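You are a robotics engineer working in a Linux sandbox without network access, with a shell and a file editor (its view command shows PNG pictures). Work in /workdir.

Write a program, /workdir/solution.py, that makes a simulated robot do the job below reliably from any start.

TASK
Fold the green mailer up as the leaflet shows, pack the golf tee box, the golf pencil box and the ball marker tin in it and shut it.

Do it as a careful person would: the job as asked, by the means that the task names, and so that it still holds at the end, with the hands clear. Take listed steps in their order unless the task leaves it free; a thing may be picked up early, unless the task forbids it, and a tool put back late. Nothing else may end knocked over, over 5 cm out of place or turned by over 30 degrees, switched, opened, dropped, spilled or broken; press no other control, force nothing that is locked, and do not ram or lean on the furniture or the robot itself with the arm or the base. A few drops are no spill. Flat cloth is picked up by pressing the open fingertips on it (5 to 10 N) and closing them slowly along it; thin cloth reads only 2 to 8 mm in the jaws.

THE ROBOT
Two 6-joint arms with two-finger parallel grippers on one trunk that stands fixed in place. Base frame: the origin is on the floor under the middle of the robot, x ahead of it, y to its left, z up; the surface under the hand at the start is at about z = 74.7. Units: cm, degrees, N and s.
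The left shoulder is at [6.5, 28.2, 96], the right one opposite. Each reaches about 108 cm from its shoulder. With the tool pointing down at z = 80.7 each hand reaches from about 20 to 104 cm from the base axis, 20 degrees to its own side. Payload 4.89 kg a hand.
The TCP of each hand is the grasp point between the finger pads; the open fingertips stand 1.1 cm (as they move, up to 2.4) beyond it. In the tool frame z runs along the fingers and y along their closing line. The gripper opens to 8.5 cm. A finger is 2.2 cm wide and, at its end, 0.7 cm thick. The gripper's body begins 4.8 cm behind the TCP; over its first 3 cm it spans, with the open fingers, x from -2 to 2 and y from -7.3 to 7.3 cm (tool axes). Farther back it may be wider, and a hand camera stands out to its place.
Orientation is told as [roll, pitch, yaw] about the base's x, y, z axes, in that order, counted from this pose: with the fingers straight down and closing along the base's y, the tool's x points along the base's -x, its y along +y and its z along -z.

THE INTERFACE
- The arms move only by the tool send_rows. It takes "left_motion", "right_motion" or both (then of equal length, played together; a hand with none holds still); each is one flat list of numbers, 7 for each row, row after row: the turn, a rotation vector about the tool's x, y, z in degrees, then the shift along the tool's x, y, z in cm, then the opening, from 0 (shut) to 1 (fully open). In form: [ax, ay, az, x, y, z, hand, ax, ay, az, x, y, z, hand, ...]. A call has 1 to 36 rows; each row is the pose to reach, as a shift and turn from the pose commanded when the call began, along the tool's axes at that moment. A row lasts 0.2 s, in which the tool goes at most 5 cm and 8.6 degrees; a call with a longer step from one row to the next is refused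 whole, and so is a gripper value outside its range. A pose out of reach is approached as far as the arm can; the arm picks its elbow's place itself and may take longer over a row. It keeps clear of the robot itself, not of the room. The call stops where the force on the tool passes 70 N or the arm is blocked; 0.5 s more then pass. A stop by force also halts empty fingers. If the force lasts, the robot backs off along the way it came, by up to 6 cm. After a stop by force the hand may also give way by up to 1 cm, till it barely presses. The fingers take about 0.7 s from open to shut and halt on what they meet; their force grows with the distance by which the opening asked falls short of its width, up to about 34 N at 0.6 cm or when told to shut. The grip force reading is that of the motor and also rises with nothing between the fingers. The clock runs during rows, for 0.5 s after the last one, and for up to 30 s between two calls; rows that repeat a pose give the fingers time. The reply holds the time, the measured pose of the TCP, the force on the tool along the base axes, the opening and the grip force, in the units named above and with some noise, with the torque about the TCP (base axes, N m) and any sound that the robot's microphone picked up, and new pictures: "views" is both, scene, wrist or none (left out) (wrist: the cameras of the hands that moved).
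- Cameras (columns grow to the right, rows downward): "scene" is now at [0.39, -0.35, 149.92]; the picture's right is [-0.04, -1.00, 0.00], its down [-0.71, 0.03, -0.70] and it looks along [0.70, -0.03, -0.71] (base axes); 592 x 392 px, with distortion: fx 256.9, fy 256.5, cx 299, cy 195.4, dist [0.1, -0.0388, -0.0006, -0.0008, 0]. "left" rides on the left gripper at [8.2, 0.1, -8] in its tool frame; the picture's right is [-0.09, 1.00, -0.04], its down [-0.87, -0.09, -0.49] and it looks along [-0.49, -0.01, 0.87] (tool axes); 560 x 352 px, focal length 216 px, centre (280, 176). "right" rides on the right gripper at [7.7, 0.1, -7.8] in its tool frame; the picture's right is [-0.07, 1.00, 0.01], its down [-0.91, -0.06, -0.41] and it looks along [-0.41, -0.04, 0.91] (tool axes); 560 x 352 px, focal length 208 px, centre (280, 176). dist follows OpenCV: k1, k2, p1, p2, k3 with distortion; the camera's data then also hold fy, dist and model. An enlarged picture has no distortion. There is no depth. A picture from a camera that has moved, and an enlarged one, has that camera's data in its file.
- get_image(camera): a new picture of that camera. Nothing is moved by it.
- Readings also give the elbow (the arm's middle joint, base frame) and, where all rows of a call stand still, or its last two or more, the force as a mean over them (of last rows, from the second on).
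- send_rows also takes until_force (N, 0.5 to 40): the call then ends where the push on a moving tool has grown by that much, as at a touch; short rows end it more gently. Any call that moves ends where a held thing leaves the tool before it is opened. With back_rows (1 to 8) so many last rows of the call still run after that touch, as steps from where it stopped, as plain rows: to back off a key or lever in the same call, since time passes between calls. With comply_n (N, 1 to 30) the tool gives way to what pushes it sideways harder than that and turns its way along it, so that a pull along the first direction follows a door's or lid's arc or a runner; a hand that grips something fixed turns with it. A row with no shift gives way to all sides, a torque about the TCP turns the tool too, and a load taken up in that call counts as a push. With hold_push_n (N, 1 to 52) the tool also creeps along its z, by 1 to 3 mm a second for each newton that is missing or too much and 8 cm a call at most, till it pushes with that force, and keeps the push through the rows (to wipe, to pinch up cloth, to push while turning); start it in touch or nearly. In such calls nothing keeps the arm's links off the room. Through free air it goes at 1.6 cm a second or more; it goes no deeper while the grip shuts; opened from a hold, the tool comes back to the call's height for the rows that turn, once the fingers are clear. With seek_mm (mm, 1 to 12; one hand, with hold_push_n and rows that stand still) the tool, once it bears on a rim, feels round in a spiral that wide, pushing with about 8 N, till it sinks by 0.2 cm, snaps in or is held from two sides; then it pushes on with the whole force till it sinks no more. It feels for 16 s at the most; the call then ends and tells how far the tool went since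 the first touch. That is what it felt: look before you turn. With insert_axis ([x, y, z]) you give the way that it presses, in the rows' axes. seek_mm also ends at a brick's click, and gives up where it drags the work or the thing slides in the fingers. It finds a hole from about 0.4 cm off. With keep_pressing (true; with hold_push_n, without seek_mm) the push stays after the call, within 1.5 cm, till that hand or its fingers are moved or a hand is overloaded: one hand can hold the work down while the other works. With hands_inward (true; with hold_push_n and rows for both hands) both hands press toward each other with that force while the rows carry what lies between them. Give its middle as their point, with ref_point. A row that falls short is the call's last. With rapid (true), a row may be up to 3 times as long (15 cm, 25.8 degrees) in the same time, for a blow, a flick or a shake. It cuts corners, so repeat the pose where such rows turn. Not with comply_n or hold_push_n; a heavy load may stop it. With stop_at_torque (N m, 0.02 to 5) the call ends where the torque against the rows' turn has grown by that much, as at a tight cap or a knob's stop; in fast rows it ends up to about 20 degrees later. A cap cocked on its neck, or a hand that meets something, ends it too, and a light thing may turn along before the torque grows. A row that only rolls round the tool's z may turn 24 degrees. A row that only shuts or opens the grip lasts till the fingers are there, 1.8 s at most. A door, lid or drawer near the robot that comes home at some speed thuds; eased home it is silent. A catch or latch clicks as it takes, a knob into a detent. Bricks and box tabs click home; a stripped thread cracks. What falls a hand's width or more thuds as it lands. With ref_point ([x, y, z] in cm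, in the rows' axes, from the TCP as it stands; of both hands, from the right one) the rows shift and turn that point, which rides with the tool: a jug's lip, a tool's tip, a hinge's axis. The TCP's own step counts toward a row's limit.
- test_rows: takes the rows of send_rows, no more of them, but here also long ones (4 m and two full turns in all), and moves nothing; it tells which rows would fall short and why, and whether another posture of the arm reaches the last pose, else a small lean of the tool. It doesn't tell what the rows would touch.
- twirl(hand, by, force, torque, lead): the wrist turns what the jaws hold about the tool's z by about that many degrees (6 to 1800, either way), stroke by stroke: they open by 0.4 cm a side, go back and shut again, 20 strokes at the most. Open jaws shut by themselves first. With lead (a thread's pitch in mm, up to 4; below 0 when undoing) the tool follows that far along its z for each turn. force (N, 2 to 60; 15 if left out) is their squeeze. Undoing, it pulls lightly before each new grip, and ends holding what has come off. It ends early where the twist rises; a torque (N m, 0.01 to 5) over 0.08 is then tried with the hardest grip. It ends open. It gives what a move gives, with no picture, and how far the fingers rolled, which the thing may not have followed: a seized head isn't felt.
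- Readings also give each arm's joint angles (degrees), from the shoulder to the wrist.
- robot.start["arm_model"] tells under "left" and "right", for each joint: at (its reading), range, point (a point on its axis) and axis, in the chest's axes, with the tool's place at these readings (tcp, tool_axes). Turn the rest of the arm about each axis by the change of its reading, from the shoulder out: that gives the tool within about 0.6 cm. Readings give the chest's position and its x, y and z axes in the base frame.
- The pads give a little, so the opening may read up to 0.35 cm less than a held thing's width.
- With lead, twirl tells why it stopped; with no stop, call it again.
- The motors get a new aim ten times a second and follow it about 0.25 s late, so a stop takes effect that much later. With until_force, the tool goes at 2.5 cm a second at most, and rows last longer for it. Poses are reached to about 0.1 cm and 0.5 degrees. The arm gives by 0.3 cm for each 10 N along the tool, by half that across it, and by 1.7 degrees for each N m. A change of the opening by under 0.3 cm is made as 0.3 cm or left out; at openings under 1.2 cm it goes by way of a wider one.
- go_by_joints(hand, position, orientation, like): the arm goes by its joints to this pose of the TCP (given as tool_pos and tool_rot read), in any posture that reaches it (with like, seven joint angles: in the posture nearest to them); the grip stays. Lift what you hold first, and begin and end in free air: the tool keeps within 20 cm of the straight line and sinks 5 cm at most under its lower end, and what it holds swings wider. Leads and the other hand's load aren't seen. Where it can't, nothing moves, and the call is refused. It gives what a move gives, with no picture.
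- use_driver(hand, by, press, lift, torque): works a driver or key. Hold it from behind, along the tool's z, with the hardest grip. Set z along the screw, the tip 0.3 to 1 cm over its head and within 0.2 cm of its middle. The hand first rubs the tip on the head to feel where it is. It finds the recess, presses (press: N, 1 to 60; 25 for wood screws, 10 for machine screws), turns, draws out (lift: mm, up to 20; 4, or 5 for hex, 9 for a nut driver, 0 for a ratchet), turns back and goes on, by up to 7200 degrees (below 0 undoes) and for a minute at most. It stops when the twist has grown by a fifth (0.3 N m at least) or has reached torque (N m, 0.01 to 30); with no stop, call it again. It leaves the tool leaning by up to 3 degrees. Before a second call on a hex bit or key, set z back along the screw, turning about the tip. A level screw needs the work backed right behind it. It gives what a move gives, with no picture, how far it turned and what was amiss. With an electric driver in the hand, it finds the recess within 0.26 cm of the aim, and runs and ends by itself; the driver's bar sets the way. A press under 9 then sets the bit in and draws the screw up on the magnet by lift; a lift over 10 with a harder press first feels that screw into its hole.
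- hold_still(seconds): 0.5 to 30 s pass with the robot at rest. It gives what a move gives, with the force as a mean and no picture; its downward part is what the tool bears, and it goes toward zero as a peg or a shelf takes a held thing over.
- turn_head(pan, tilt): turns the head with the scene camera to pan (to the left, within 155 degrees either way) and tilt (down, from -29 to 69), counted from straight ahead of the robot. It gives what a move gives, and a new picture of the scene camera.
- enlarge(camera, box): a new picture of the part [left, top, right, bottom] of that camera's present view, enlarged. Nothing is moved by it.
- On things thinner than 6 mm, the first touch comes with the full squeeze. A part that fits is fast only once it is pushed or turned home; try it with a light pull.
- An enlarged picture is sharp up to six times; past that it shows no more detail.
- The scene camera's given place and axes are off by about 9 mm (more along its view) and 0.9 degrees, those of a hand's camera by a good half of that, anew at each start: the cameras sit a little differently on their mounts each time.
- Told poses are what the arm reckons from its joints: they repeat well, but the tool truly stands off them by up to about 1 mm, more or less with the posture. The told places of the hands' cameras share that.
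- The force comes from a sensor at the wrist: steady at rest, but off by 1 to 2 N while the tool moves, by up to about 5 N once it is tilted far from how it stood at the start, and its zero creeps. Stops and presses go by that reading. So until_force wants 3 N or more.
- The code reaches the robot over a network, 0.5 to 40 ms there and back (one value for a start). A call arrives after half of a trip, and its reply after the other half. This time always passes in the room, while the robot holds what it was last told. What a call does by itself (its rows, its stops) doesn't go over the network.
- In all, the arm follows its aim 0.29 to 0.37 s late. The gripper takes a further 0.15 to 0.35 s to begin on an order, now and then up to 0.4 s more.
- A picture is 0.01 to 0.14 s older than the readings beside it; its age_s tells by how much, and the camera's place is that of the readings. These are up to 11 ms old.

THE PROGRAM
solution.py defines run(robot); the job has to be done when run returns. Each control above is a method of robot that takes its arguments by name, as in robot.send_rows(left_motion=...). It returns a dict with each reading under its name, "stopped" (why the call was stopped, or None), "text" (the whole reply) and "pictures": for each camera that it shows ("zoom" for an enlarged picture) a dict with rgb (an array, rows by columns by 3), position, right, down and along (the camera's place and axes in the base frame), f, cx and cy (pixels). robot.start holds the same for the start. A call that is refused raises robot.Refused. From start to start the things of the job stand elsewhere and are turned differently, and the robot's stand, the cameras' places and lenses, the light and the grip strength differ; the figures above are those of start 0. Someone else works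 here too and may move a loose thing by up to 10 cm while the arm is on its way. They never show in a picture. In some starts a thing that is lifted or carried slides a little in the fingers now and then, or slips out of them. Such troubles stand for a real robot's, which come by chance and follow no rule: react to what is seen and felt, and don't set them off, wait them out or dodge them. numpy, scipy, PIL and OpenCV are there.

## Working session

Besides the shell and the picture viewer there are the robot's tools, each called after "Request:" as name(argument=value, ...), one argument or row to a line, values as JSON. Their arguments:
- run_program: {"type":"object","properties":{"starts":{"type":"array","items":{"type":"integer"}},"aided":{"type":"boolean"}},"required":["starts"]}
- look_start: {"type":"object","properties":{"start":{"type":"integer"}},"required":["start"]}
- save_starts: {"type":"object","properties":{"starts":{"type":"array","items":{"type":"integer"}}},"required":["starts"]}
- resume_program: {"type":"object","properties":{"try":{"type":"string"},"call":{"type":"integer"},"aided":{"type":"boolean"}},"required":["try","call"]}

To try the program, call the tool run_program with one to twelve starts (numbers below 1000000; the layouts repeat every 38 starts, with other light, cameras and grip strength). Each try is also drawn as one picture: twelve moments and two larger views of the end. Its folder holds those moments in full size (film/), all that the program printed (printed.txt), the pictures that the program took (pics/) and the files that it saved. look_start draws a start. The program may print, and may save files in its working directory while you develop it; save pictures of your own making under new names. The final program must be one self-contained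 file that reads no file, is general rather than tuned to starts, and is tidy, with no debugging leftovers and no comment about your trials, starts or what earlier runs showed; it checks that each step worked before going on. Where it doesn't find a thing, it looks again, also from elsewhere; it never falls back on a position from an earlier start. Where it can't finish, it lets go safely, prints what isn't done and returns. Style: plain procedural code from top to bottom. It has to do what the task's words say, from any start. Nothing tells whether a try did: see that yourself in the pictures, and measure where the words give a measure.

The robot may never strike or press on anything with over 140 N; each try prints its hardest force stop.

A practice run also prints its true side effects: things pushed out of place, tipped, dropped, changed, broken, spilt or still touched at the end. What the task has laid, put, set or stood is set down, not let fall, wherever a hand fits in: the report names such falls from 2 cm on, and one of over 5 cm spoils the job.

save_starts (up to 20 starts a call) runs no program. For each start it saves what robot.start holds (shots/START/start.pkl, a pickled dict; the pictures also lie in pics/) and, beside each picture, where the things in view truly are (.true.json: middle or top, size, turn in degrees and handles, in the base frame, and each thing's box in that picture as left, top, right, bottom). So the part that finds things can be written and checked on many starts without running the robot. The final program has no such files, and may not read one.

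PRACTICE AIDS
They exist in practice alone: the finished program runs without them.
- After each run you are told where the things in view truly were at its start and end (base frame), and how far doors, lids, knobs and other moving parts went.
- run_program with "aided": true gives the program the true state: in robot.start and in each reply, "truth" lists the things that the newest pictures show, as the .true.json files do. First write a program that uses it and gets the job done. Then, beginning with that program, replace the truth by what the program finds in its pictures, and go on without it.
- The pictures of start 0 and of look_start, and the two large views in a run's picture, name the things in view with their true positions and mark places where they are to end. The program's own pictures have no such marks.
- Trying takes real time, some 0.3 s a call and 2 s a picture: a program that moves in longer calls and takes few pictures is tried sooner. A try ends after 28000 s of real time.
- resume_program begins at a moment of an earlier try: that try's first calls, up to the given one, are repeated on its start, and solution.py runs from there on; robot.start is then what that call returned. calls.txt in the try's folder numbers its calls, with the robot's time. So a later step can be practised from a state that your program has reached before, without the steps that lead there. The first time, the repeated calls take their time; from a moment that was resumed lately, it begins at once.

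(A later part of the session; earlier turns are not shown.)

```bash
cd /workdir && wc -l src/*.py && cat src/a_base.py src/c_place.py
```

```text
  174 src/a_base.py
  315 src/b_see.py
  159 src/c_place.py
  288 src/d_fold.py
  274 src/e_pack.py
   91 src/f_lid.py
   90 src/g_run.py
   64 src/z_dbg.py
 1455 total
"""Fold the green mailer, pack the three golf things in it and shut it.

Places on the mailer are given in its own frame: u to its right, v to its back and z up
from the table, with the origin under the middle of its base. Units are cm, degrees and N.
"""
import cv2
import numpy as np
from scipy.spatial.transform import Rotation

HANDS = ('left', 'right')
SIDE = {'left': -1, 'right': 1}
OTHER = {'left': 'right', 'right': 'left'}
OUTWARD = {'left': 180, 'right': 0}
UP = np.array([0.0, 0.0, 1.0])
DOWN = np.diag([-1.0, 1.0, -1.0])
OPEN = 8.5
CARD = 0.3

state = {}   # the robot, its newest readings and the pose last commanded to each hand
model = {}   # the mailer's place, its fold angles and the cameras' mounting errors


# ---------------------------------------------------------------- geometry

def turn(vector):
    return cv2.Rodrigues(np.radians(np.asarray(vector, float)))[0]


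def turn_x(angle):
    return turn([angle, 0, 0])


def turn_y(angle):
    return turn([0, angle, 0])


def turn_z(angle):
    return turn([0, 0, angle])


def cos_sin(angle):
    return np.cos(np.radians(angle)), np.sin(np.radians(angle))


def to_base(points, place=model):
    return np.asarray(points, float) @ turn_z(place['yaw']).T + [place['x'], place['y'], place['z']]


def to_mailer(points):
    return (np.asarray(points, float) - to_base([0, 0, 0])) @ turn_z(model['yaw'])


def tip_length(width):
    """How far the fingertips stand beyond the TCP at this opening."""
    return np.sqrt(5.715 ** 2 - (width / 2 - 0.544) ** 2) - 3.25


def tip_reach(tool, direction, half=(1.1, 0.42)):
    """How far the end face of the shut fingers extends from its middle in this direction."""
    return np.abs(tool.T @ direction)[:2] @ half


def aim(closing, toward=0, lean=0):
    """Tool axes that close along one azimuth, with the wrist leaning toward another."""
    c, s = cos_sin(toward)
    return turn([-s * lean, c * lean, 0]) @ turn_z(closing - 90) @ DOWN


def pose(tip, tool, width=0, offset=(0, 0, 0)):
    """Hand pose that puts the point between the fingertips (plus a tool offset) at a mailer place."""
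    axes = turn_z(model['yaw']) @ tool
    return to_base(tip) - axes @ (UP * tip_length(width) + offset), axes, width


def swing_twist(axes):
    """Split tool axes into a lean (a level rotation vector) and a turn about the upright."""
    wrist = -axes[:, 2]
    level = np.cross(UP, wrist)
    size = np.linalg.norm(level)
    swing = level / max(size, 1e-9) * np.degrees(np.arctan2(size, wrist[2]))
    rest = turn(-swing) @ axes @ DOWN
    return swing + UP * np.degrees(np.arctan2(rest[1, 0], rest[0, 0]))


# ---------------------------------------------------------------- motion

def measured(hand):
    reading = state['reading']
    axes = Rotation.from_euler('xyz', reading[hand + '_tool_rot'], degrees=True).as_matrix() @ DOWN
    return np.array(reading[hand + '_tool_pos'], float), axes


def opening(hand):
    return state['reading'][hand + '_grip_width']


def force(hand):
    return np.array(state['reading'][hand + '_contact_force']) @ turn_z(model['yaw'])


def fingertip(hand):
    position, axes = measured(hand)
    return to_mailer(position + axes[:, 2] * tip_length(opening(hand)))


def wait(seconds):
    state['reading'] = state['robot'].hold_still(seconds=seconds)


def in_rows(paths, step, spin):
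    """Cut the hands' paths into equally many rows of limited length and turn."""
    rows = {hand: [] for hand in paths}
    last = {hand: state[hand] for hand in paths}
    for index in range(max(len(path) for path in paths.values())):
        legs, count = {}, 1
        for hand, path in paths.items():
            goal = path[min(index, len(path) - 1)]
            start, end = (np.r_[p[0], swing_twist(p[1]), p[2]] for p in (last[hand], goal))
            change = end - start
            swing = np.hypot(change[3], change[4])
            angle = 1.05 * (0.6 * swing + max(abs(change[5]), 0.4 * swing))
            count = max(count, int(np.ceil(max(np.linalg.norm(change[:3]) / step, angle / spin))))
            legs[hand], last[hand] = (start, end), goal
        for hand, (start, end) in legs.items():
            for q in np.linspace(start, end, count + 1)[1:]:
                rows[hand].append((q[:3], turn([q[3], q[4], 0]) @ turn_z(q[5]) @ DOWN, q[6]))
    return rows


def move(paths, step=4.0, spin=8.0, **options):
    """Play a list of poses for one or both hands. True if the move ended early at a touch."""
    rows = in_rows(paths, step, spin)
    while any(rows.values()):
        motions = {}
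        for hand in rows:
            origin, frame, _ = state[hand]
            motions[hand + '_motion'] = [
                float(value) for position, axes, width in rows[hand][:36]
                for value in (*Rotation.from_matrix(frame.T @ axes).as_rotvec(degrees=True),
                              *(position - origin) @ frame, np.clip(width / OPEN, 0, 1))]
        reading = state['reading'] = state['robot'].send_rows(**motions, **options)
        state['clicks'] += sum(line.count('click') for line in reading['text'].split('\n') if 'heard' in line)
        stop = reading['stopped']
        done = int(stop.split('row ')[1].split()[0].strip(':')) if stop and 'in row ' in stop else 36
        for hand in rows:
            state[hand] = rows[hand][:done][-1]
        wanted = {hand: rows.get(hand, [])[done:] or [state[hand]] for hand in HANDS}
        rows = {hand: rows[hand][done:] for hand in rows}
        short = [hand for hand in HANDS if hand + ' hand out of reach' in reading['text']]
        for hand in HANDS if stop else short:
            state[hand] = (*measured(hand), state[hand][2])
        if stop and 'held thing left' in stop:
            rows = in_rows(wanted, step, spin)
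        elif stop and 'until_force' in options:
            return True
        elif stop:
            raise RuntimeError('a move was ' + stop)
        elif short and any(rows.values()):
            rows = in_rows(rows, step, spin)
    return False


def go(hand, *path, **options):
    return move({hand: path}, **options)


def lookout(hand):
    """Resting pose beside and above the mailer, from which the hand's camera sees all of it."""
    return pose([SIDE[hand] * 21, 0, 26], aim(180, OUTWARD[hand], 32))


def park():
    move({hand: [lookout(hand)] for hand in HANDS})


# ---------------------------------------------------------------- sliding the blank into reach

# For each stage of the work: the (x, y, yaw) that suits the arms best, its leeway,
# the outline that card and hands need on the table, and the points that must lie on the table.
STAGES = {
    'walls': ((62, 19, -90), (8, 4, 5),
              [(14, -13), (24, -5), (26, 0), (24, 5), (14, 7), (14, 21), (7, 31), (-7, 31), (-24, 25), (-24, -5), (-14, -13)],
              [(-9, -6), (9, -6), (1, -14), (4, -14)]),
    'sides': ((60, 17, -88), (6, 6, 5),
              [(25, -11), (25, 11), (18, 15), (-30, 13), (-36, -2), (-25, -11)],
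              [(-12, -7), (12, -7)]),
    'lid': ((60, 12, -90), (6, 5, 5),
            [(15, -11), (19, 15), (-28, 12), (-28, -9)],
            [(-9, -7), (9, -7)])}


def signed_distance(mask):
    mask = mask.astype(np.uint8)
    return cv2.distanceTransform(mask, cv2.DIST_L2, 5) - cv2.distanceTransform(1 - mask, cv2.DIST_L2, 5)


def map_table(view):
    """For each cell of the table grid: how far it lies inside the table's edge and from other things."""
    grid = table_grid()
    red, green, blue = cv2.split(np.log(resample(view, view['rgb'], grid).astype(np.float32) + 10))
    colour = np.dstack([red - blue, green - (red + blue) / 2, green])
    from_blank = -signed_distance(footprint(model, grid))
    wood = np.median(colour[(from_blank > 2) & (from_blank < 8)], axis=0)
    warmth, hue, light = cv2.split(colour - wood)
    bare = (warmth > -0.06 - 0.25 * abs(wood[0])) & (np.abs(hue) < 0.08 + 0.3 * abs(wood[1])) | (from_blank < 1.5)
    top = cv2.morphologyEx((bare & (light > -0.2) | (from_blank < 0)).astype(np.uint8), cv2.MORPH_OPEN, np.ones((5, 5)))
    _, labels = cv2.connectedComponents(top | (from_blank < 2.5))
    patch = (labels == labels.flat[from_blank.argmin()]) & (top > 0) & (from_blank > 2.5)
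    table = np.zeros(top.shape, np.uint8)
    cv2.fillConvexPoly(table, cv2.convexHull(cv2.findNonZero((patch | (from_blank < -2)).astype(np.uint8))), 1)
    inside = signed_distance(table)
    things = cv2.morphologyEx((~bare & (inside > 2)).astype(np.uint8), cv2.MORPH_OPEN, np.ones((3, 3)))
    return inside, signed_distance(things == 0)


def carried(points, places):
    """Where points of the blank lie in the base frame for each (x, y, yaw) of places."""
    places = np.asarray(places, float)[..., None, :]
    c, s = cos_sin(places[..., 2])
    u, v = np.asarray(points, float).T
    return np.stack([places[..., 0] + c * u - s * v, places[..., 1] + s * u + c * v], -1)


def shortfall(field, points, places, wanted):
    """By how much the least value of a table map under these points of the blank stays below wanted."""
    cells = np.clip(np.round(carried(points, places) - table_grid()[0, 0, :2]).astype(int), 0, np.subtract(field.shape, 1))
    return np.maximum(0, wanted - field[cells[..., 0], cells[..., 1]].min(-1))


def place_cost(stage, places):
    """How ill each (x, y, yaw) suits a stage of the work: for the arms, the other things and the table's edge."""
    best, leeway, room, footing = STAGES[stage]
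    inside, clearance = state['map']
    offset = np.array(places, float) - best
    offset[..., 2] -= 0.4 * offset[..., 0]
    border = np.linspace(room, np.roll(room, 1, 0), 8).reshape(-1, 2)
    right_wrist = carried([(3.6, -31 if stage == 'walls' else -18)], places)[..., 0, :]
    near_left_shoulder = np.maximum(0, right_wrist @ [-1, 1] - 2)
    return (((offset / leeway) ** 2).sum(-1) + 2 * shortfall(clearance, border, places, 3) ** 2
            + 3 * shortfall(inside, footing, places, 3) ** 2 + 2 * near_left_shoulder ** 2)


def choose_place(stage):
    places = np.mgrid[42:77, 0:37, -104:-69:2].reshape(3, -1).T.astype(float)
    cost = place_cost(stage, places)
    if stage != 'walls':
        outline = to_mailer(card_corners()[:, ::2].reshape(-1, 3))
        for way in np.linspace([model[key] for key in PLACE], places, 6)[1:-1]:
            cost += shortfall(state['map'][1], np.unique(outline[outline[:, 2] < 3, :2].round(), axis=0), way, 1.5) ** 2
    return places[cost.argmin()]


def plan_slide(goal, inside, clearance):
    """Places through which the blank goes to the goal, turning by 45 degrees at most between two."""
    start = np.array([model[key] for key in PLACE])
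    vias = start + np.mgrid[-16:17:4, -16:17:4, 0:1.1:0.25].reshape(3, -1).T * [1, 1, goal[2] - start[2]]
    vias[:, :2] += (goal - start)[:2] / 2
    ways = np.concatenate([np.linspace(start, vias, 8)[1:], np.linspace(vias, goal, 8)[1:]])
    cost = (shortfall(clearance, PIECES[:, 0, :2], ways, 2) ** 2 + shortfall(inside, [(0, 0)], ways, 9) ** 2).sum(0)
    via = vias[(cost + (((vias - (start + goal) / 2) / [8, 8, 30]) ** 2).sum(1)).argmin()]
    stops = [start, goal] if np.allclose(via, (start + goal) / 2) else [start, via, goal]
    return [place for a, b in zip(stops, stops[1:]) for place in np.linspace(a, b, int(abs(b[2] - a[2]) / 45) + 2)[1:]]


def choose_corners(way, inside, clearance):
    """Fingertip places in two opposite inner corners of the outline that stay side by side on this way."""
    pairs = [[(-11.7, 13.5), (11.7, 13.5)]]
    for u, v in ((14.28, 6.88), (11.7, 13.5), (8.45, 24.4)):
        pairs += [[(-14.28, -6.88), (u, v)], [(-u, v), (14.28, -6.88)]]

    def cost(pair):
        left, right = carried(pair, way).transpose(1, 0, 2)
        stretch = max(np.linalg.norm(left - [6, 42], axis=1).max(), np.linalg.norm(right - [6, -42], axis=1).max())
        return (max(0, 24 - (left - right)[:, 1].min()) + 2 * max(0, stretch - 86) + 0.1 * np.abs(left - right)[:, 0].max()
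                + max(0, 36 - left[:, 0].min())
                + 3 * shortfall(inside, pair, way[0], 5) + 3 * shortfall(clearance, pair, way[0], 6))

    return np.array(min(pairs, key=cost))


def slide_to(goal, inside, clearance):
    """Two fingertips touch the table, which tells its height, close in on the blank and slide it."""
    def between(place, z, gap):
        axes = turn_z(place[2]) @ aim(180)
        return {hand: [(np.array([*spot, model['z'] + z + tip_length(0)]), axes, 0)]
                for hand, spot in zip(HANDS, carried(corners + outward * gap, place))}

    def follow_on(*stops, **options):
        move({hand: [between(*stop)[hand][0] for stop in stops] for hand in HANDS}, **options)

    before = np.array([model[key] for key in PLACE])
    corners = choose_corners(np.linspace(before, goal, 12), inside, clearance)
    outward = np.sign(corners) * [(1.3, 0.2) if abs(v - 13.5) < 1 else (0.8, 0.8) for _, v in corners]
    follow_on((before, 19, 2))
    wait(0.5)
    views = [take_picture(hand) for hand in HANDS]
    model.update(fit(views, follow(views, model), PLACE + ['z']))
    compare('hover', views)  #DBG
    start = np.array([model[key] for key in PLACE])
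    follow_on((start, 10, 2), (start, 3.5, 2))
    heights = []
    for hand in HANDS:
        if move({hand: between(start, -2, 2)[hand]}, step=0.25, until_force=4):
            heights.append(fingertip(hand)[2])
    if not heights:
        raise RuntimeError('the fingers did not reach the table')
    model['z'] += min(heights)
    show('touch %s z %.2f %s' % (np.round(heights, 2), model['z'], corners.tolist()))  #DBG
    follow_on((start, 0.03, 2), (start, 0.03, 0), (start, 0.03, 0), step=0.5)
    show('caged')  #DBG
    follow_on(*[(place, 0.03, 0) for place in np.linspace(start, goal, 12)], step=0.8)
    model.update(zip(PLACE, goal))
    show('slid')  #DBG
    follow_on((goal, 0.03, 1), (goal, 1, 1), (goal, 16, 1))


def place_blank():
    inside, clearance = state['map'] = map_table(find_blank())
    goal = choose_place('walls')
    for _ in range(4):
        show('via %s' % np.round(plan_slide(goal, inside, clearance)).tolist())  #DBG
        try:
            for place in plan_slide(goal, inside, clearance):
                slide_to(place, inside, clearance)
        except RuntimeError as trouble:
            print('slide the blank: %s' % trouble)
            let_go()
        find_blank()
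        if np.all(np.abs([model[key] for key in PLACE] - goal) < (4, 4, 6)):
            break
    calibrate()
    state['map'] = map_table(state['lens']['scene'])
```

```bash
cd /workdir && cat src/d_fold.py
```

```text
# ---------------------------------------------------------------- holding the mailer

def press_on(hand, spot, tool, push):
    """Hold the mailer down with the shut fingers."""
    tip = spot + UP * tip_reach(tool, UP)
    go(hand, pose(tip - tool[:, 2] * 14, tool))
    if go(hand, pose(tip + UP * 0.6, tool), until_force=15):
        raise RuntimeError('something is in the way of the holding hand')
    zero, goal = force(hand), tip - UP * push * 0.035
    for _ in range(3):
        go(hand, pose(goal, tool), step=0.4)
        error = force(hand) - zero - UP * push
        if np.abs(error).max() < 3:
            break
        goal = goal + np.clip(error / [45, 45, 22], -0.6, 0.6)
    show('press %s' % (fingertip(hand) - tip))  #DBG
    if abs(fingertip(hand)[2] - tip[2]) > 0.6:
        raise RuntimeError('the holding hand missed the card')
    state['pressed'] = tip, tool


def lift_off(hand):
    tip, tool = state['pressed']
    go(hand, *[pose(tip + UP * z, tool) for z in (-0.6, 0, 0.6)], pose(tip - tool[:, 2] * 14, tool))


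def on_front_wall(hand, u=4.4, width=0, wall=90, up=0, roll=0):
    """The hand pinching the front wall; roll tips the whole blank about its edge on the hand's side."""
    sign = SIDE[hand]
    tilt, tip_over, pivot = turn_x(90 - wall), turn_y(sign * roll), np.array([sign * 24, 0, 0])
    tip = [sign * u, -5.65, CARD / 2 + up] + tilt @ (UP * 4.3)
    tool = aim(180 + 90 * sign, OUTWARD[hand], np.interp(u, (2.6, 4.4), (4, 12)))
    return pose(pivot + tip_over @ (tip - pivot), tip_over @ tilt @ tool, width)


def pinch_front_wall(hand, u=4.4):
    wall = np.clip(model['front wall'], 60, 100)
    go(hand, pose([SIDE[hand] * 10, -13, 20], aim(180 + 90 * SIDE[hand]), 4), on_front_wall(hand, u, 4, wall, 6), step=3)
    if go(hand, on_front_wall(hand, u, 4, wall), until_force=8):
        raise RuntimeError('the fingers did not get over the front wall')
    go(hand, *[on_front_wall(hand, u, width, wall) for width in (2.5, 1.3, 0, 0, 0)])
    show('pinched')  #DBG
    if not 0.1 < opening(hand) < 0.7:
        raise RuntimeError('the front wall is not between the fingers')
    return wall


def release_front_wall(hand, u=4.4, wall=90):
    go(hand, *[on_front_wall(hand, u, width, wall) for width in (0, 2, 4)], on_front_wall(hand, u, 4, wall, 6),
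       pose([SIDE[hand] * 8, -12, 17], aim(180 + 90 * SIDE[hand]), 4), step=3)


def drag_to(goal):
    """Slide the mailer over the table by its front wall."""
    hand = 'left' if model['y'] + goal[1] > 30 and model['x'] + goal[0] > 110 else 'right'
    wall = pinch_front_wall(hand, 2.6)
    path = []
    for place in np.linspace([model[key] for key in PLACE], goal, 6):
        model.update(zip(PLACE, place))
        path.append(on_front_wall(hand, 2.6, wall=wall))
    go(hand, *path, step=1)
    show('dragged')  #DBG
    release_front_wall(hand, 2.6, wall)


def against(point, normal, tool, gap=0):
    """Shut fingers touching a panel at this point of its mid-plane, to push it along the normal."""
    return pose(point - normal * (CARD / 2 + gap + tip_reach(tool, normal)), tool)


def finger_against(point, normal, tool, width, gap=0):
    """The same for one finger of the open hand."""
    back = CARD / 2 + gap + tip_reach(tool, normal, (1.1, 0.21))
    return pose(point - normal * back, tool, width, (0, width / 2 + 0.21, 0))


# ---------------------------------------------------------------- folding the tray

def hook_front_edge(push):
    """One pad presses on the front wall's edge, lifts it by friction and rolls in underneath."""
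    upright = aim(270)

    def at(depth, z, yaw=4, roll=-2, lean=2, corner=1.1, rise=0):
        tool = turn_x(lean) @ turn_z(-yaw) @ turn_y(roll) @ upright
        v = -5.65 + depth - np.sqrt(7.27 ** 2 - min(z, 4) ** 2)
        return pose([3.6 - corner, v, z], tool, OPEN, upright.T @ [-corner, -OPEN / 2, rise])

    go('right', at(-2, 8), at(-1, 1.5), at(-0.8, 0.6))
    zero = force('right')
    for z in (-0.1, -0.25, -0.4):
        go('right', at(-0.8, z), step=0.3)
        load = (force('right') - zero)[2]
        if load > 1:
            break
    z += (load - 0.7) / 22
    for depth in push / 25 + 0.2 * np.arange(5):
        go('right', at(depth, z), step=0.3)
        load = (zero - force('right'))[1]
        if load > push / 2:
            break
    else:
        raise RuntimeError("the finger did not meet the front wall's edge")
    depth += (push - load) / 22
    show('hook z %.2f d %.2f f %.1f' % (z, depth, load))  #DBG
    go('right', at(depth + 0.04, z + 0.45, 4, 3), at(depth + 0.08, z + 0.9, 4, 18),
       at(depth + 0.1, z + 1.0, -4, 18, 6, -1.1, 0.7), at(depth + 0.12, z + 1.3, -4, 8, 25, -1.1, 0.7),
       at(depth + 0.22, z + 1.5, -3, 0, 48, -1.1, 0.7), at(depth + 0.08, z + 2.2, 0, 0, 48, -1.1, 1.8),
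       step=0.4, spin=4)


def fold_front_wall(attempt):
    def push(angle):
        c, s = cos_sin(angle)
        r = np.interp(angle, (25, 60), (5.8, 5.3))
        tool = turn_x(np.interp(angle, (25, 120), (48, 5))) @ turn_y(np.interp(angle, (25, 70), (0, 14))) @ aim(270)
        return finger_against([3.6, -5.65 - r * c, CARD / 2 + r * s], np.array([0, s, c]), tool,
                              np.interp(angle, (30, 100), (OPEN, 4.5)), np.interp(angle, (25, 50), (0.6, 0)))

    press_on('left', [-2.5, 2.5, CARD], aim(135, 135, 22), 30)
    confirm_place('right')
    if model['front wall'] < 22:
        hook_front_edge((7, 8.5, 6)[attempt % 3])
    else:
        go('right', pose([3.6, -19, 8], turn_x(48) @ aim(270), OPEN))
    go('right', *[push(angle) for angle in range(25, 146, 10)], push(148), step=1)
    show('over')  #DBG
    wait(10)
    go('right', *[push(angle) for angle in range(135, 54, -10)], pose([5, -8, 15], aim(270, 0, 14), 8), step=2)
    lift_off('left')
    model['front wall'] = 78


def fold_back_wall(attempt):
    def jaw(u, z, width=OPEN):
        return pose([u, 26.5, z], aim(195, 195, 55), width, (0, width / 2, 0))

    def lever(angle, u=-5.2):
        c, s = cos_sin(angle)
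        tool = aim(np.interp(angle, (0, 90), (195, 90)), np.interp(angle, (12, 60), (195, 180)), 45)
        return finger_against([u, 5.65 + 20.6 * c, CARD / 2 + 20.6 * s], np.array([0, -s, c]), tool, OPEN,
                              np.interp(angle, (0, 70), (1.5, 0)))

    def push(angle, r=20.6, u=-4.5):
        c, s = cos_sin(angle)
        toward = np.interp(angle, (12, 50), (195, 180))
        tool = turn_x(-np.interp(angle, (100, 130), (0, 12))) @ aim(toward, toward, np.interp(angle, (90, 130), (55, 30)))
        return against([u, 5.65 + r * c, CARD / 2 + r * s], np.array([0, -s, c]), tool)

    if model['back wall'] < 22:
        # Tip the blank by its front wall so that a finger gets under the tuck, then break the crease.
        wall = pinch_front_wall('right')
        go('left', jaw(-9, 12), jaw(-8.5, 1.3))
        go('right', on_front_wall('right', wall=wall, roll=12), step=1.5)
        go('left', jaw(-5.1, 1.3), step=2)
        go('right', on_front_wall('right', wall=wall - 5), step=1.5)
        go('left', *[jaw(-5.1, 1.3, width) for width in np.linspace(8, 2, 12)])
        show('under'); snap()  #DBG
        release_front_wall('right', wall=wall - 5)
        press_on('right', [3, -0.5, CARD], aim(270, 0, 18), 20)
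        go('left', *[jaw(-5.1, 1.3, width) for width in np.linspace(2.5, OPEN, 12)])
        go('left', *[lever(angle) for angle in range(12, 73, 6)], step=2)
        show('72'); snap()  #DBG
        go('left', *[lever(angle) for angle in range(66, 23, -6)], lever(24, -16), step=2.5)
        lift_off('right')
    else:
        go('left', push(24, u=-22))
    press_on('right', [14.8, 0, CARD], aim(180, 0, 42), 25)
    go('left', *[push(14, u=-11)] * 3, push(14), *[push(angle) for angle in range(20, 131, 10)], push(130, 8, -3), step=2.5)
    show('130')  #DBG
    go('left', *[push(angle, 7, -3) for angle in (140, 148, 154)], step=0.5)
    show('154'); snap()  #DBG
    wait(30)
    go('left', push(135, 7, -3), push(125, 9, -3), *[push(angle) for angle in range(125, 74, -10)], push(75, u=-20), step=2.5)
    lift_off('right')
    model['back wall'] = 86


def fold_ears(hand, attempt):
    sign = SIDE[hand]

    def push(end, angle, gap=0, out=0):
        c, s = cos_sin(angle)
        r = np.interp(angle, (40, 90), (4.0, 3.6))
        tool = turn_z(-sign * np.interp(angle, (60, 140), (0, 12 * (end > 0)))) @ aim(180, OUTWARD[hand], 56)
        point = [sign * (8.5 + r * c + out), end * (5.65 - r * s), 1.8 + 0.6 * out]
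        return against(point, np.array([-sign * s, -end * c, 0]), tool, gap)

    pinch_front_wall(OTHER[hand])
    go(OTHER[hand], on_front_wall(OTHER[hand]), on_front_wall(OTHER[hand], up=-0.3), step=0.5)
    for end, name in ((-1, hand + ' front ear'), (1, hand + ' back ear')):
        go(hand, push(end, 0, 2.5, 7), push(end, 0, 2.5))
        go(hand, *[push(end, angle) for angle in range(0, 151, 10)], step=1)
        show('ear')  #DBG
        wait(8)
        go(hand, *[push(end, angle) for angle in range(140, 49, -15)], push(end, 50, 0, 7), step=2)
        model[name] = 85
    release_front_wall(OTHER[hand])


def side_folds(hand):
    return [hand + ' outer wall', hand + ' wall top', hand + ' inner wall']


def straighten_back_wall(hand):
    """Nudge the back wall upright, as its ears would else stand in the way of the wall top."""
    def push(gap, out=0):
        tool = turn_z(SIDE[hand] * 12) @ aim(180, OUTWARD[hand], 56)
        return against([SIDE[hand] * (7 + out), 5.65, 4 + 0.6 * out], np.array([0, -1, 0]), tool, gap)

    go(hand, push(2, 10), push(2))
    go(hand, push(-0.4), step=0.4)
    show('nudged')  #DBG
    go(hand, push(1), step=0.3)
    go(hand, push(1.5, 10), push(0, 16))


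def roll_side_over(hand):
    """Tip the blank so that the fingers get under the flap, raise the outer wall and roll the inner wall over the ears."""
    sign, holder = SIDE[hand], OTHER[hand]

    def rod(u, z):
        return pose([sign * u, -2, z], aim(180, OUTWARD[hand], 55))

    def push(u, z, r, angle, lean, v=-2, gap=0):
        c, s = cos_sin(angle)
        return against([sign * (u + r * c), v, z + r * s], np.array([-sign * s, 0, c]), aim(180, OUTWARD[hand], lean), gap)

    go(hand, rod(26.5, 10), rod(26.5, 4))
    if model[hand + ' outer wall'] < 25:
        go(holder, on_front_wall(holder, roll=11), step=1.5)
        show('roll')  #DBG
    go(hand, rod(21, 4), step=2)
    go(holder, on_front_wall(holder, up=-0.3), step=1)
    go(hand, *[push(8.83, CARD / 2, 12.6, angle, np.interp(angle, (40, 90), (55, 40)), gap=np.interp(angle, (0, 40), (1.5, 0)))
               for angle in range(30, 91, 6)], step=1.5)
    show('up')  #DBG
    go(hand, *[push(8.83 - 0.43 * t, 8.1 - 0.2 * t, 4.8, 90 + 90 * t, 40 - 30 * t, 1.5 * t - 2)
               for t in np.linspace(1 / 9, 1, 9)], step=1)


def fold_side(hand, attempt):
    sign, holder = SIDE[hand], OTHER[hand]

    def jaws(inner, outer, z, lean=0):
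        return pose([sign * (inner + outer) / 2, lean * 0.15 - 0.5, z], aim(180, 270, lean), outer - inner)

    def outer_finger(u, z):
        return pose([sign * u, -0.5, z], aim(180, OUTWARD[hand], 55), OPEN, (0, -sign * OPEN / 2, 0))

    pinch_front_wall(holder)
    go(holder, on_front_wall(holder), step=0.5)
    if not state['locked']:
        straighten_back_wall(hand)
    if model[hand + ' wall top'] + model[hand + ' inner wall'] < 50:
        roll_side_over(hand)
        go(hand, *[jaws(3.6, outer, 8.2) for outer in [*np.linspace(4.5, 12, 10), 12, 12]])
        go(hand, *[jaws(4, 12, 6.6)] * 2, *[jaws(4.1, outer, 6) for outer in np.linspace(11.5, 9.1, 6)], step=0.4)
    else:
        go(hand, outer_finger(20, 9), outer_finger(18, 4), outer_finger(12, 4), outer_finger(9.3, 5.5), jaws(4.1, 9.2, 6), step=1, spin=5)
    model.update(zip(side_folds(hand), (50, 38, 65)))
    show('over')  #DBG
    # Squeeze both walls together and draw the tabs down into their slots; at last the palm presses on the wall top.
    go(hand, jaws(5.3, 9.1, 4.3, 8), jaws(6.6, 9.1, 3.2, 20), step=0.4)
    show('w2.5')  #DBG
    if D.get('fail') and not attempt: raise RuntimeError('test')  #DBG
    state['clicks'] = 0
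    go(hand, jaws(7.05, 9.05, 3.4, 20), jaws(7.45, 9.05, 3.7, 20), jaws(7.75, 9.05, 4, 20), *[jaws(8.49, 8.49, 4.2, 20)] * 3)
    show('w0')  #DBG
    if not 0.7 < opening(hand) < 1.6:
        raise RuntimeError('the walls and ears are not between the fingers')
    for z, slack in ((2, 0), (1.2, 0), (0.6, 0), (0.6, 0.55), (0, 0.55), (-0.5, 0.55), (-1, 0.55)):
        go(hand, *[jaws(8.49 - slack, 8.49 + slack, z, 20)] * 2, step=0.25)
        show('slide %.1f' % z)  #DBG
        if state['clicks'] >= 2 or slack and np.linalg.norm(force(hand)) > 48:
            break
    snap()  #DBG
    go(hand, *[jaws(7.5, 9.5, 2.8, 20)] * 3, jaws(7.5, 9.5, 10, 20))
    if state['clicks']:
        state['locked'].update({'front wall': 90, 'back wall': 90, hand + ' front ear': 90, hand + ' back ear': 90})
        state['locked'].update(zip(side_folds(hand), (89.6, 84, 95)))
        model.update(state['locked'])
        go(hand, *[pose([sign * 8.3, 0, 8.8], aim(180, 270, 12))] * 4)
        go(hand, pose([sign * 8.3, 0, 6.6], aim(180, 270, 12)), step=0.2)
        show('top clicks %d' % state['clicks'])  #DBG
    go(hand, pose([sign * 8.3, 0, 13], aim(180, 270, 12)), step=1)
    go(hand, lookout(hand))
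    release_front_wall(holder)
```

```bash
cd /workdir && cat src/g_run.py src/f_lid.py src/z_dbg.py; cat dev/b.sh dev/final.sh
```

```text
# ---------------------------------------------------------------- the job

def let_go():
    """Set down what is held, open the fingers a little and draw both hands back and up."""
    for hand in HANDS:
        try:
            if hand == 'right' and holds_thing():
                go(hand, (state[hand][0] - UP * fingertip(hand)[2], *state[hand][1:]), step=0.4, until_force=4)
            position, axes = measured(hand)
            width = min(OPEN, opening(hand) + 1.2)
            clear = position - axes[:, 2] * np.clip(model['z'] + 28 - position[2], 1, 14)
            go(hand, *[(position + UP * 0.2, axes, width)] * 4, (clear, axes, width), step=2)
        except (RuntimeError, state['robot'].Refused) as trouble:
            print('The %s hand could not draw back: %s' % (hand, trouble))


def work(name, action, is_done, folds=(), tries=4):
    """Carry out one step and look at the result, again if need be."""
    for attempt in range(tries):
        show('== %s %d' % (name, attempt))  #DBG
        try:
            action(attempt)
        except RuntimeError as trouble:
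            print('%s: %s' % (name, trouble))
            show('TROUBLE'); snap()  #DBG
            let_go()
        look(*[fold for fold in folds if fold not in state['locked']])
        if is_done():
            return
    raise RuntimeError('could not ' + name)


def make_room(stage):
    """Move the mailer to where the next steps suit the arms and clear the other things."""
    goal = choose_place(stage)

    def is_there():
        return (place_cost(stage, [model[key] for key in PLACE]) < place_cost(stage, goal) + 1
                or np.all(np.abs([model[key] for key in PLACE] - goal) < (1.5, 1.5, 6)))

    if not is_there():
        try:
            work('move the mailer', lambda attempt: drag_to(goal), is_there, tries=3)
        except RuntimeError as trouble:
            print('Going on where the mailer stands: %s' % trouble)


def fold_tray():
    work('raise the front wall', fold_front_wall, lambda: model['front wall'] > 64, ['front wall'], 6)
    work('raise the back wall', fold_back_wall, lambda: model['back wall'] > 77, ['back wall'])
    make_room('sides')
    for hand in HANDS:
        ears = [hand + ' front ear', hand + ' back ear']
        work('fold the %s ears' % hand, lambda attempt: fold_ears(hand, attempt),
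             lambda: min(model[ear] for ear in ears) > 62, ears)
    for hand in ('right', 'left'):
        work('lock the %s side' % hand, lambda attempt: fold_side(hand, attempt),
             lambda: hand + ' inner wall' in state['locked'], side_folds(hand))
    make_room('lid')


def close_mailer():
    for hand in HANDS:
        work('fold the %s wing' % hand, lambda attempt: fold_wing(hand, attempt), lambda: model[hand + ' wing'] > 76, [hand + ' wing'])
    work('fold the tuck', fold_tuck, lambda: model['tuck'] > 33, ['tuck'])
    work('shut the lid', shut_lid, lambda: state.get('lid down') and model['lid'] > 85, ['lid', 'tuck'], 3)


def run(robot):
    state.clear()
    state.update(robot=robot, reading=robot.start, clicks=0, lens={}, locked={}, seen={})
    model.clear()
    model.update({key: 0.0 for key in [*PANELS, *PLACE]}, z=75.0)
    for hand in HANDS:
        state[hand] = (*measured(hand), min(OPEN, opening(hand)))
        state['lens'][hand] = dict(robot.start['pictures'][hand], camera=hand, hand=measured(hand))
    spy()  #DBG
    try:
        place_blank()
        fold_tray()
        for name in SIZES:
            find_thing(name)
        for name in SIZES:
            pack(name)
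        things('packed')  #DBG
        close_mailer()
    except (RuntimeError, robot.Refused) as trouble:
        let_go()
        print('Not finished: %s' % trouble)

# ---------------------------------------------------------------- the lid

def fold_wing(hand, attempt):
    sign, holder = SIDE[hand], OTHER[hand]

    def push(angle, gap=0, out=0):
        c, s = cos_sin(angle)
        tool = turn_z(-sign * np.interp(angle, (60, 140), (0, 15))) @ aim(180, OUTWARD[hand], 56)
        return against([sign * (7.7 + 4.8 * c + out), 5.65 - 4.8 * s, 13.2], np.array([-sign * s, -c, 0]), tool, gap)

    pinch_front_wall(holder, 2.6)
    go(holder, on_front_wall(holder, 2.6, up=-0.4))
    go(hand, push(0, -6, 7), push(0, 2.5, 7), push(0, 2.5))
    go(hand, *[push(angle) for angle in range(0, 151, 10)], push(157 + 8 * attempt), step=1)
    show('wing')  #DBG
    wait(10)
    go(hand, *[push(angle) for angle in range(150, 59, -15)], push(60, 0, 7), step=2)
    release_front_wall(holder, 2.6)
    model[hand + ' wing'] = 88


def on_tuck(lid, tuck, r, out=0):
    """The point r from the tuck's crease and out from its mid-plane, at these fold angles."""
    (c1, s1), (c2, s2) = cos_sin(lid), cos_sin(lid + tuck)
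    return np.array([1, 5.65 - 10.97 * s1 - r * s2 + out * c2, 7.43 + 10.97 * c1 + r * c2 + out * s2])


def hold_by_the_rim():
    press_on('right', [8.48, 0, 7.6], aim(180, 0, 45), 22)


def fold_tuck(attempt):
    def grip(lid, tuck, width=0, r=3.5):
        return pose(on_tuck(lid, tuck, r), turn_x(lid + tuck) @ aim(90), width)

    lid, tuck = model['lid'], model['tuck']
    hold_by_the_rim()
    go('left', pose([-10, 0, 31], aim(90), 5), grip(lid, tuck, 5, 10), grip(lid, tuck, 5), step=3)
    go('left', *[grip(lid, tuck, width) for width in (3, 1.5, 0, 0, 0)])
    if not 0.1 < opening('left') < 0.7:
        raise RuntimeError('the tuck is not between the fingers')
    go('left', *[grip(*angles) for angles in np.linspace((lid, tuck), (-10, 96), 24)], step=1)
    show('tuck')  #DBG
    wait(10)
    go('left', *[grip(*angles) for angles in np.linspace((-10, 96), (0, 46), 11)],
       *[grip(0, 46, width) for width in (1.3, 2, 4, 4)], grip(0, 46, 4, 11), step=2)
    lift_off('right')
    model.update(lid=0, tuck=45)


def shut_lid(attempt):
    def astride(lid, tuck, r, width=None, limit=-np.inf):
        """Open jaws over the tuck's crease: the front finger on the tuck, the back one on the lid."""
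        front = np.maximum(on_tuck(lid, tuck, r, CARD / 2), [0, limit, 0])
        c, s = cos_sin(lid)
        width = width or 5.65 + (CARD / 2 - (front[2] - 7.43) * s) / c - front[1]
        return pose(front + [0, width / 2, max(0, 0.42 / np.tan(np.radians(lid + tuck)))], aim(90), width)

    def lower(lid, inward):
        return astride(lid, np.interp(lid, (8, 30, 59, 71), (116, 119, 119, 107)), np.interp(lid, (8, 53, 71), (5.3, 3.8, 2.4)),
                       limit=inward - 4.05)

    def back_finger(v, z, width=OPEN):
        return pose([1, v - width / 2, z], aim(90), width)

    if model['lid'] > 20:
        raise RuntimeError('the lid stands half shut')
    hold_by_the_rim()
    go('left', pose([-10, 0, 31], aim(90), 6.3), pose([1, 3, 29], aim(90), 6.3), astride(0, 30, 5.3, 6.3), step=2)
    zero = force('left')
    go('left', *[astride(tuck / 20, tuck, 5.3, 6.3) for tuck in range(35, 111, 5)], step=1)
    go('left', *[lower(lid, 0) for lid in range(8, 48, 3)], step=0.6)
    for inward in (0, 0.5, 0.9):
        go('left', *[lower(lid, inward) for lid in range(50, 72, 3)], step=0.6)
        show('tucked'); snap()  #DBG
        if (force('left') - zero)[2] < 14.5 + 4 * inward:
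            break
        go('left', *[lower(lid, inward) for lid in range(68, 46, -3)], step=0.6)
    else:
        raise RuntimeError('the tuck and the wings do not go in')
    if go('left', back_finger(1.7, 8.9, 7.4), back_finger(1.7, 8.9), back_finger(0, 9), back_finger(-2, 8.5),
          back_finger(-3.5, 8), step=0.5, until_force=20):
        raise RuntimeError('the lid is blocked')
    go('left', back_finger(-3.5, 7.1), step=0.2)
    show('shut %.2f' % fingertip('left')[2])  #DBG
    wait(10)
    state['lid down'] = fingertip('left')[2] < 7.8
    go('left', back_finger(-3.5, 13), step=1.5)
    lift_off('right')
    model.update(lid=90, tuck=90)

# ---- debugging
import pickle, builtins
np.set_printoptions(precision=2, suppress=True, linewidth=200)
D = dict(calls=0, T={}, fresh=[], n=0)
def print(*a):
    with open('log.txt', 'a') as f: f.write(' '.join(' '.join(str(x) for x in a).split()) + '\n')
def note(r):
    tr = r.get('truth') or []
    for t in tr: D['T'][t['name'].replace('green mailer ', '').replace('lid wing', 'wing').replace(' flap', '')] = dict(t, at=D['calls'])
    for l in r.get('text', '').split('\n'):
        if 'heard' in l or 'short' in l: print('  >>#%d' % D['calls'], l[:230])
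    if r.get('stopped') and 'held thing' not in r['stopped'] and D.get('warn', 1): print('  STOP#%d' % D['calls'], r['stopped'][:90])
class Spy:
    def __init__(s, r): s.r = r; s.Refused = r.Refused
    def __getattr__(s, k):
        def f(**a):
            r = getattr(s.r, k)(**a); D['calls'] += 1; D['warn'] = a.get('until_force', 99) > 5; note(r); return r
        return f
def spy(): note(state['robot'].start); state['robot'] = Spy(state['robot']); D['z'] = D['T'].get('green mailer', {}).get('foot_top_z', [0])[0]
def short(n): return ''.join(w[0] for w in n.split()).upper()
def fresh(): return {k: t for k, t in D['T'].items() if t['at'] > D['calls']-3}
def show(tag):
    s = '%s #%d' % (tag, D['calls'])
    if tag.startswith('=='): D['phase'] = tag[3:-2]
    else:
        for h in HANDS: s += ' %s%.2f F%s' % (h[0].upper(), opening(h), ','.join('%.0f' % x for x in force(h)))
        m = D['T'].get('green mailer')
        if m: s += ' M%s,%.0f t%s' % (','.join('%.1f' % x for x in to_mailer(m['centre'])[:2]), m['yaw']-model['yaw'], m['tilt'])
        s += ' ' + ' '.join('%s=%.0f' % (short(n), t['now']) for n, t in fresh().items() if t['at'] == D['calls'] and abs(t.get('now', 0)) > 2.5 and (abs(t['now']-90) > 5.5 or n in ('lid', 'tuck')))
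    print(s)
def compare(tag, views):
    m = D['T'].get('green mailer'); T = fresh()
    s = '%s #%d t%.0f at %s ag %.2f' % (tag, D['calls'], state['reading']['time'], ','.join('%.1f' % model[k] for k in PLACE), agreement(views, model))
    if m: s += ' err %s,%.1f z%.2f' % (','.join('%.2f' % x for x in to_mailer(m['centre'])[:2]), m['yaw']-model['yaw'], D['z']-model['z'])
    for n in PANELS:
        t = T.get(n, {}).get('now', model[n])
        if abs(t-model[n]) > 4 or 5 < abs(t) < 85 or t > 95: s += ' %s=%.0f' % (short(n), model[n]) + ('/%.0f' % t if n in T else '')
    print(s); pickle.dump((dict(model), {k: v for k, v in state.items() if k not in ('robot', 'reading')}, D['calls'], D['z']), open('st%03d.pkl' % D['calls'], 'wb'))
    ims = []
    for v in views:
        im = v['rgb'].copy(); d = draw(v, model, im.shape[1::-1]); im[cv2.Canny((d*127+128).astype('u1'), 100, 200) > 0] = (255, 0, 255); k = 350/im.shape[0]
        ims.append(cv2.resize(im, (int(im.shape[1]*k), 350), interpolation=cv2.INTER_AREA))
    cv2.imwrite('fit%03d.jpg' % D['calls'], np.hstack(ims)[..., ::-1])
def keep(tag, views, *a):
    pickle.dump(([{k: x for k, x in v.items() if k not in ('green', 'known', 'tint')} for v in views], dict(model), a, fresh(), {k: v for k, v in state.items() if 'tint' in k}), open('%s%03d.pkl' % (tag, D['calls']), 'wb'))
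def snap(): zoom('scene', to_base([(-20, -10, 0), (20, -10, 0), (-20, 10, 15), (20, 10, 15)]), 0)
def things(tag):
    m = D['T'].get('green mailer')
    if m: print(tag, *['%s u %.2f..%.2f v %.2f..%.2f y%.0f z%.2f t%s |' % (n[5:8], c[0]-t['size'][1]/2, c[0]+t['size'][1]/2, c[1]-t['size'][0]/2, c[1]+t['size'][0]/2, (t['yaw']-m['yaw']) % 180-90 if n != TIN else 0, t['foot_top_z'][0]-D['z'], t['tilt'])
        for n in SIZES for t in [D['T'][n]] for c in [(np.array(t['centre'])-m['centre']) @ turn_z(m['yaw'])]])
def restore(robot, path):
    m, s, D['calls'], z = pickle.load(open(path, 'rb')); model.update(m); state.update(s, robot=robot, reading=robot.start); spy(); D['z'] = z; wait(.5)
def told(name, tag, f, view):
    t = D['T'].get(name); s = ' %s #%d %.2f at %s %.0f LW %.1f,%.1f' % (tag, D['calls'], f['score'], to_mailer(f['top'])[:2], (f['yaw']-model['yaw']) % 180, f['length'], f['width'])
    if t: s += ' err %s %.0f true %s age %d' % (to_mailer([*t['centre'][:2], t['foot_top_z'][1]])-to_mailer(f['top']), (t['yaw']-f['yaw']+90) % 180-90 if name != TIN else 0, t['size'][:2], D['calls']-t['at']) + (' tilt %s' % t['tilt'] if t['tilt'] else '')
    print(s); im = view['rgb'].copy()
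    q = f['top'] + np.array([(-1, -1, 0), (1, -1, 0), (1, 1, 0), (-1, 1, 0)])*[f['length']/2, f['width']/2, 0] @ turn_z(f['yaw']).T
    cv2.polylines(im, [project(view, q).astype('i4')], True, (255, 0, 255)); cv2.imwrite('it%03d.jpg' % D['calls'], im[..., ::-1]); keep('it', [view], name, t, f)
_rows = in_rows
def in_rows(paths, step, spin):
    r = _rows(paths, step, spin)
    with open('rows.pkl', 'ab') as f: pickle.dump((D.get('phase'), {h: [(to_mailer(p), turn_z(-model['yaw']) @ a, w) for p, a, w in r[h]] for h in r}), f)
    return r
#!/bin/bash
cd /workdir/src; cat [a-g]_*.py z_dbg.py "$@" > ../solution.py; python3 -m py_compile ../solution.py
#!/bin/bash
cd /workdir/src; cat [a-g]_*.py | grep -v '#DBG$' | python3 -c "
import sys, re
s = sys.stdin.read()
s = re.sub(r'\n+(# -{20,})', r'\n\n\n\1', s)
open('../solution.py', 'w').write(s.rstrip() + '\n')"
python3 -m py_compile ../solution.py; wc ../solution.py
```

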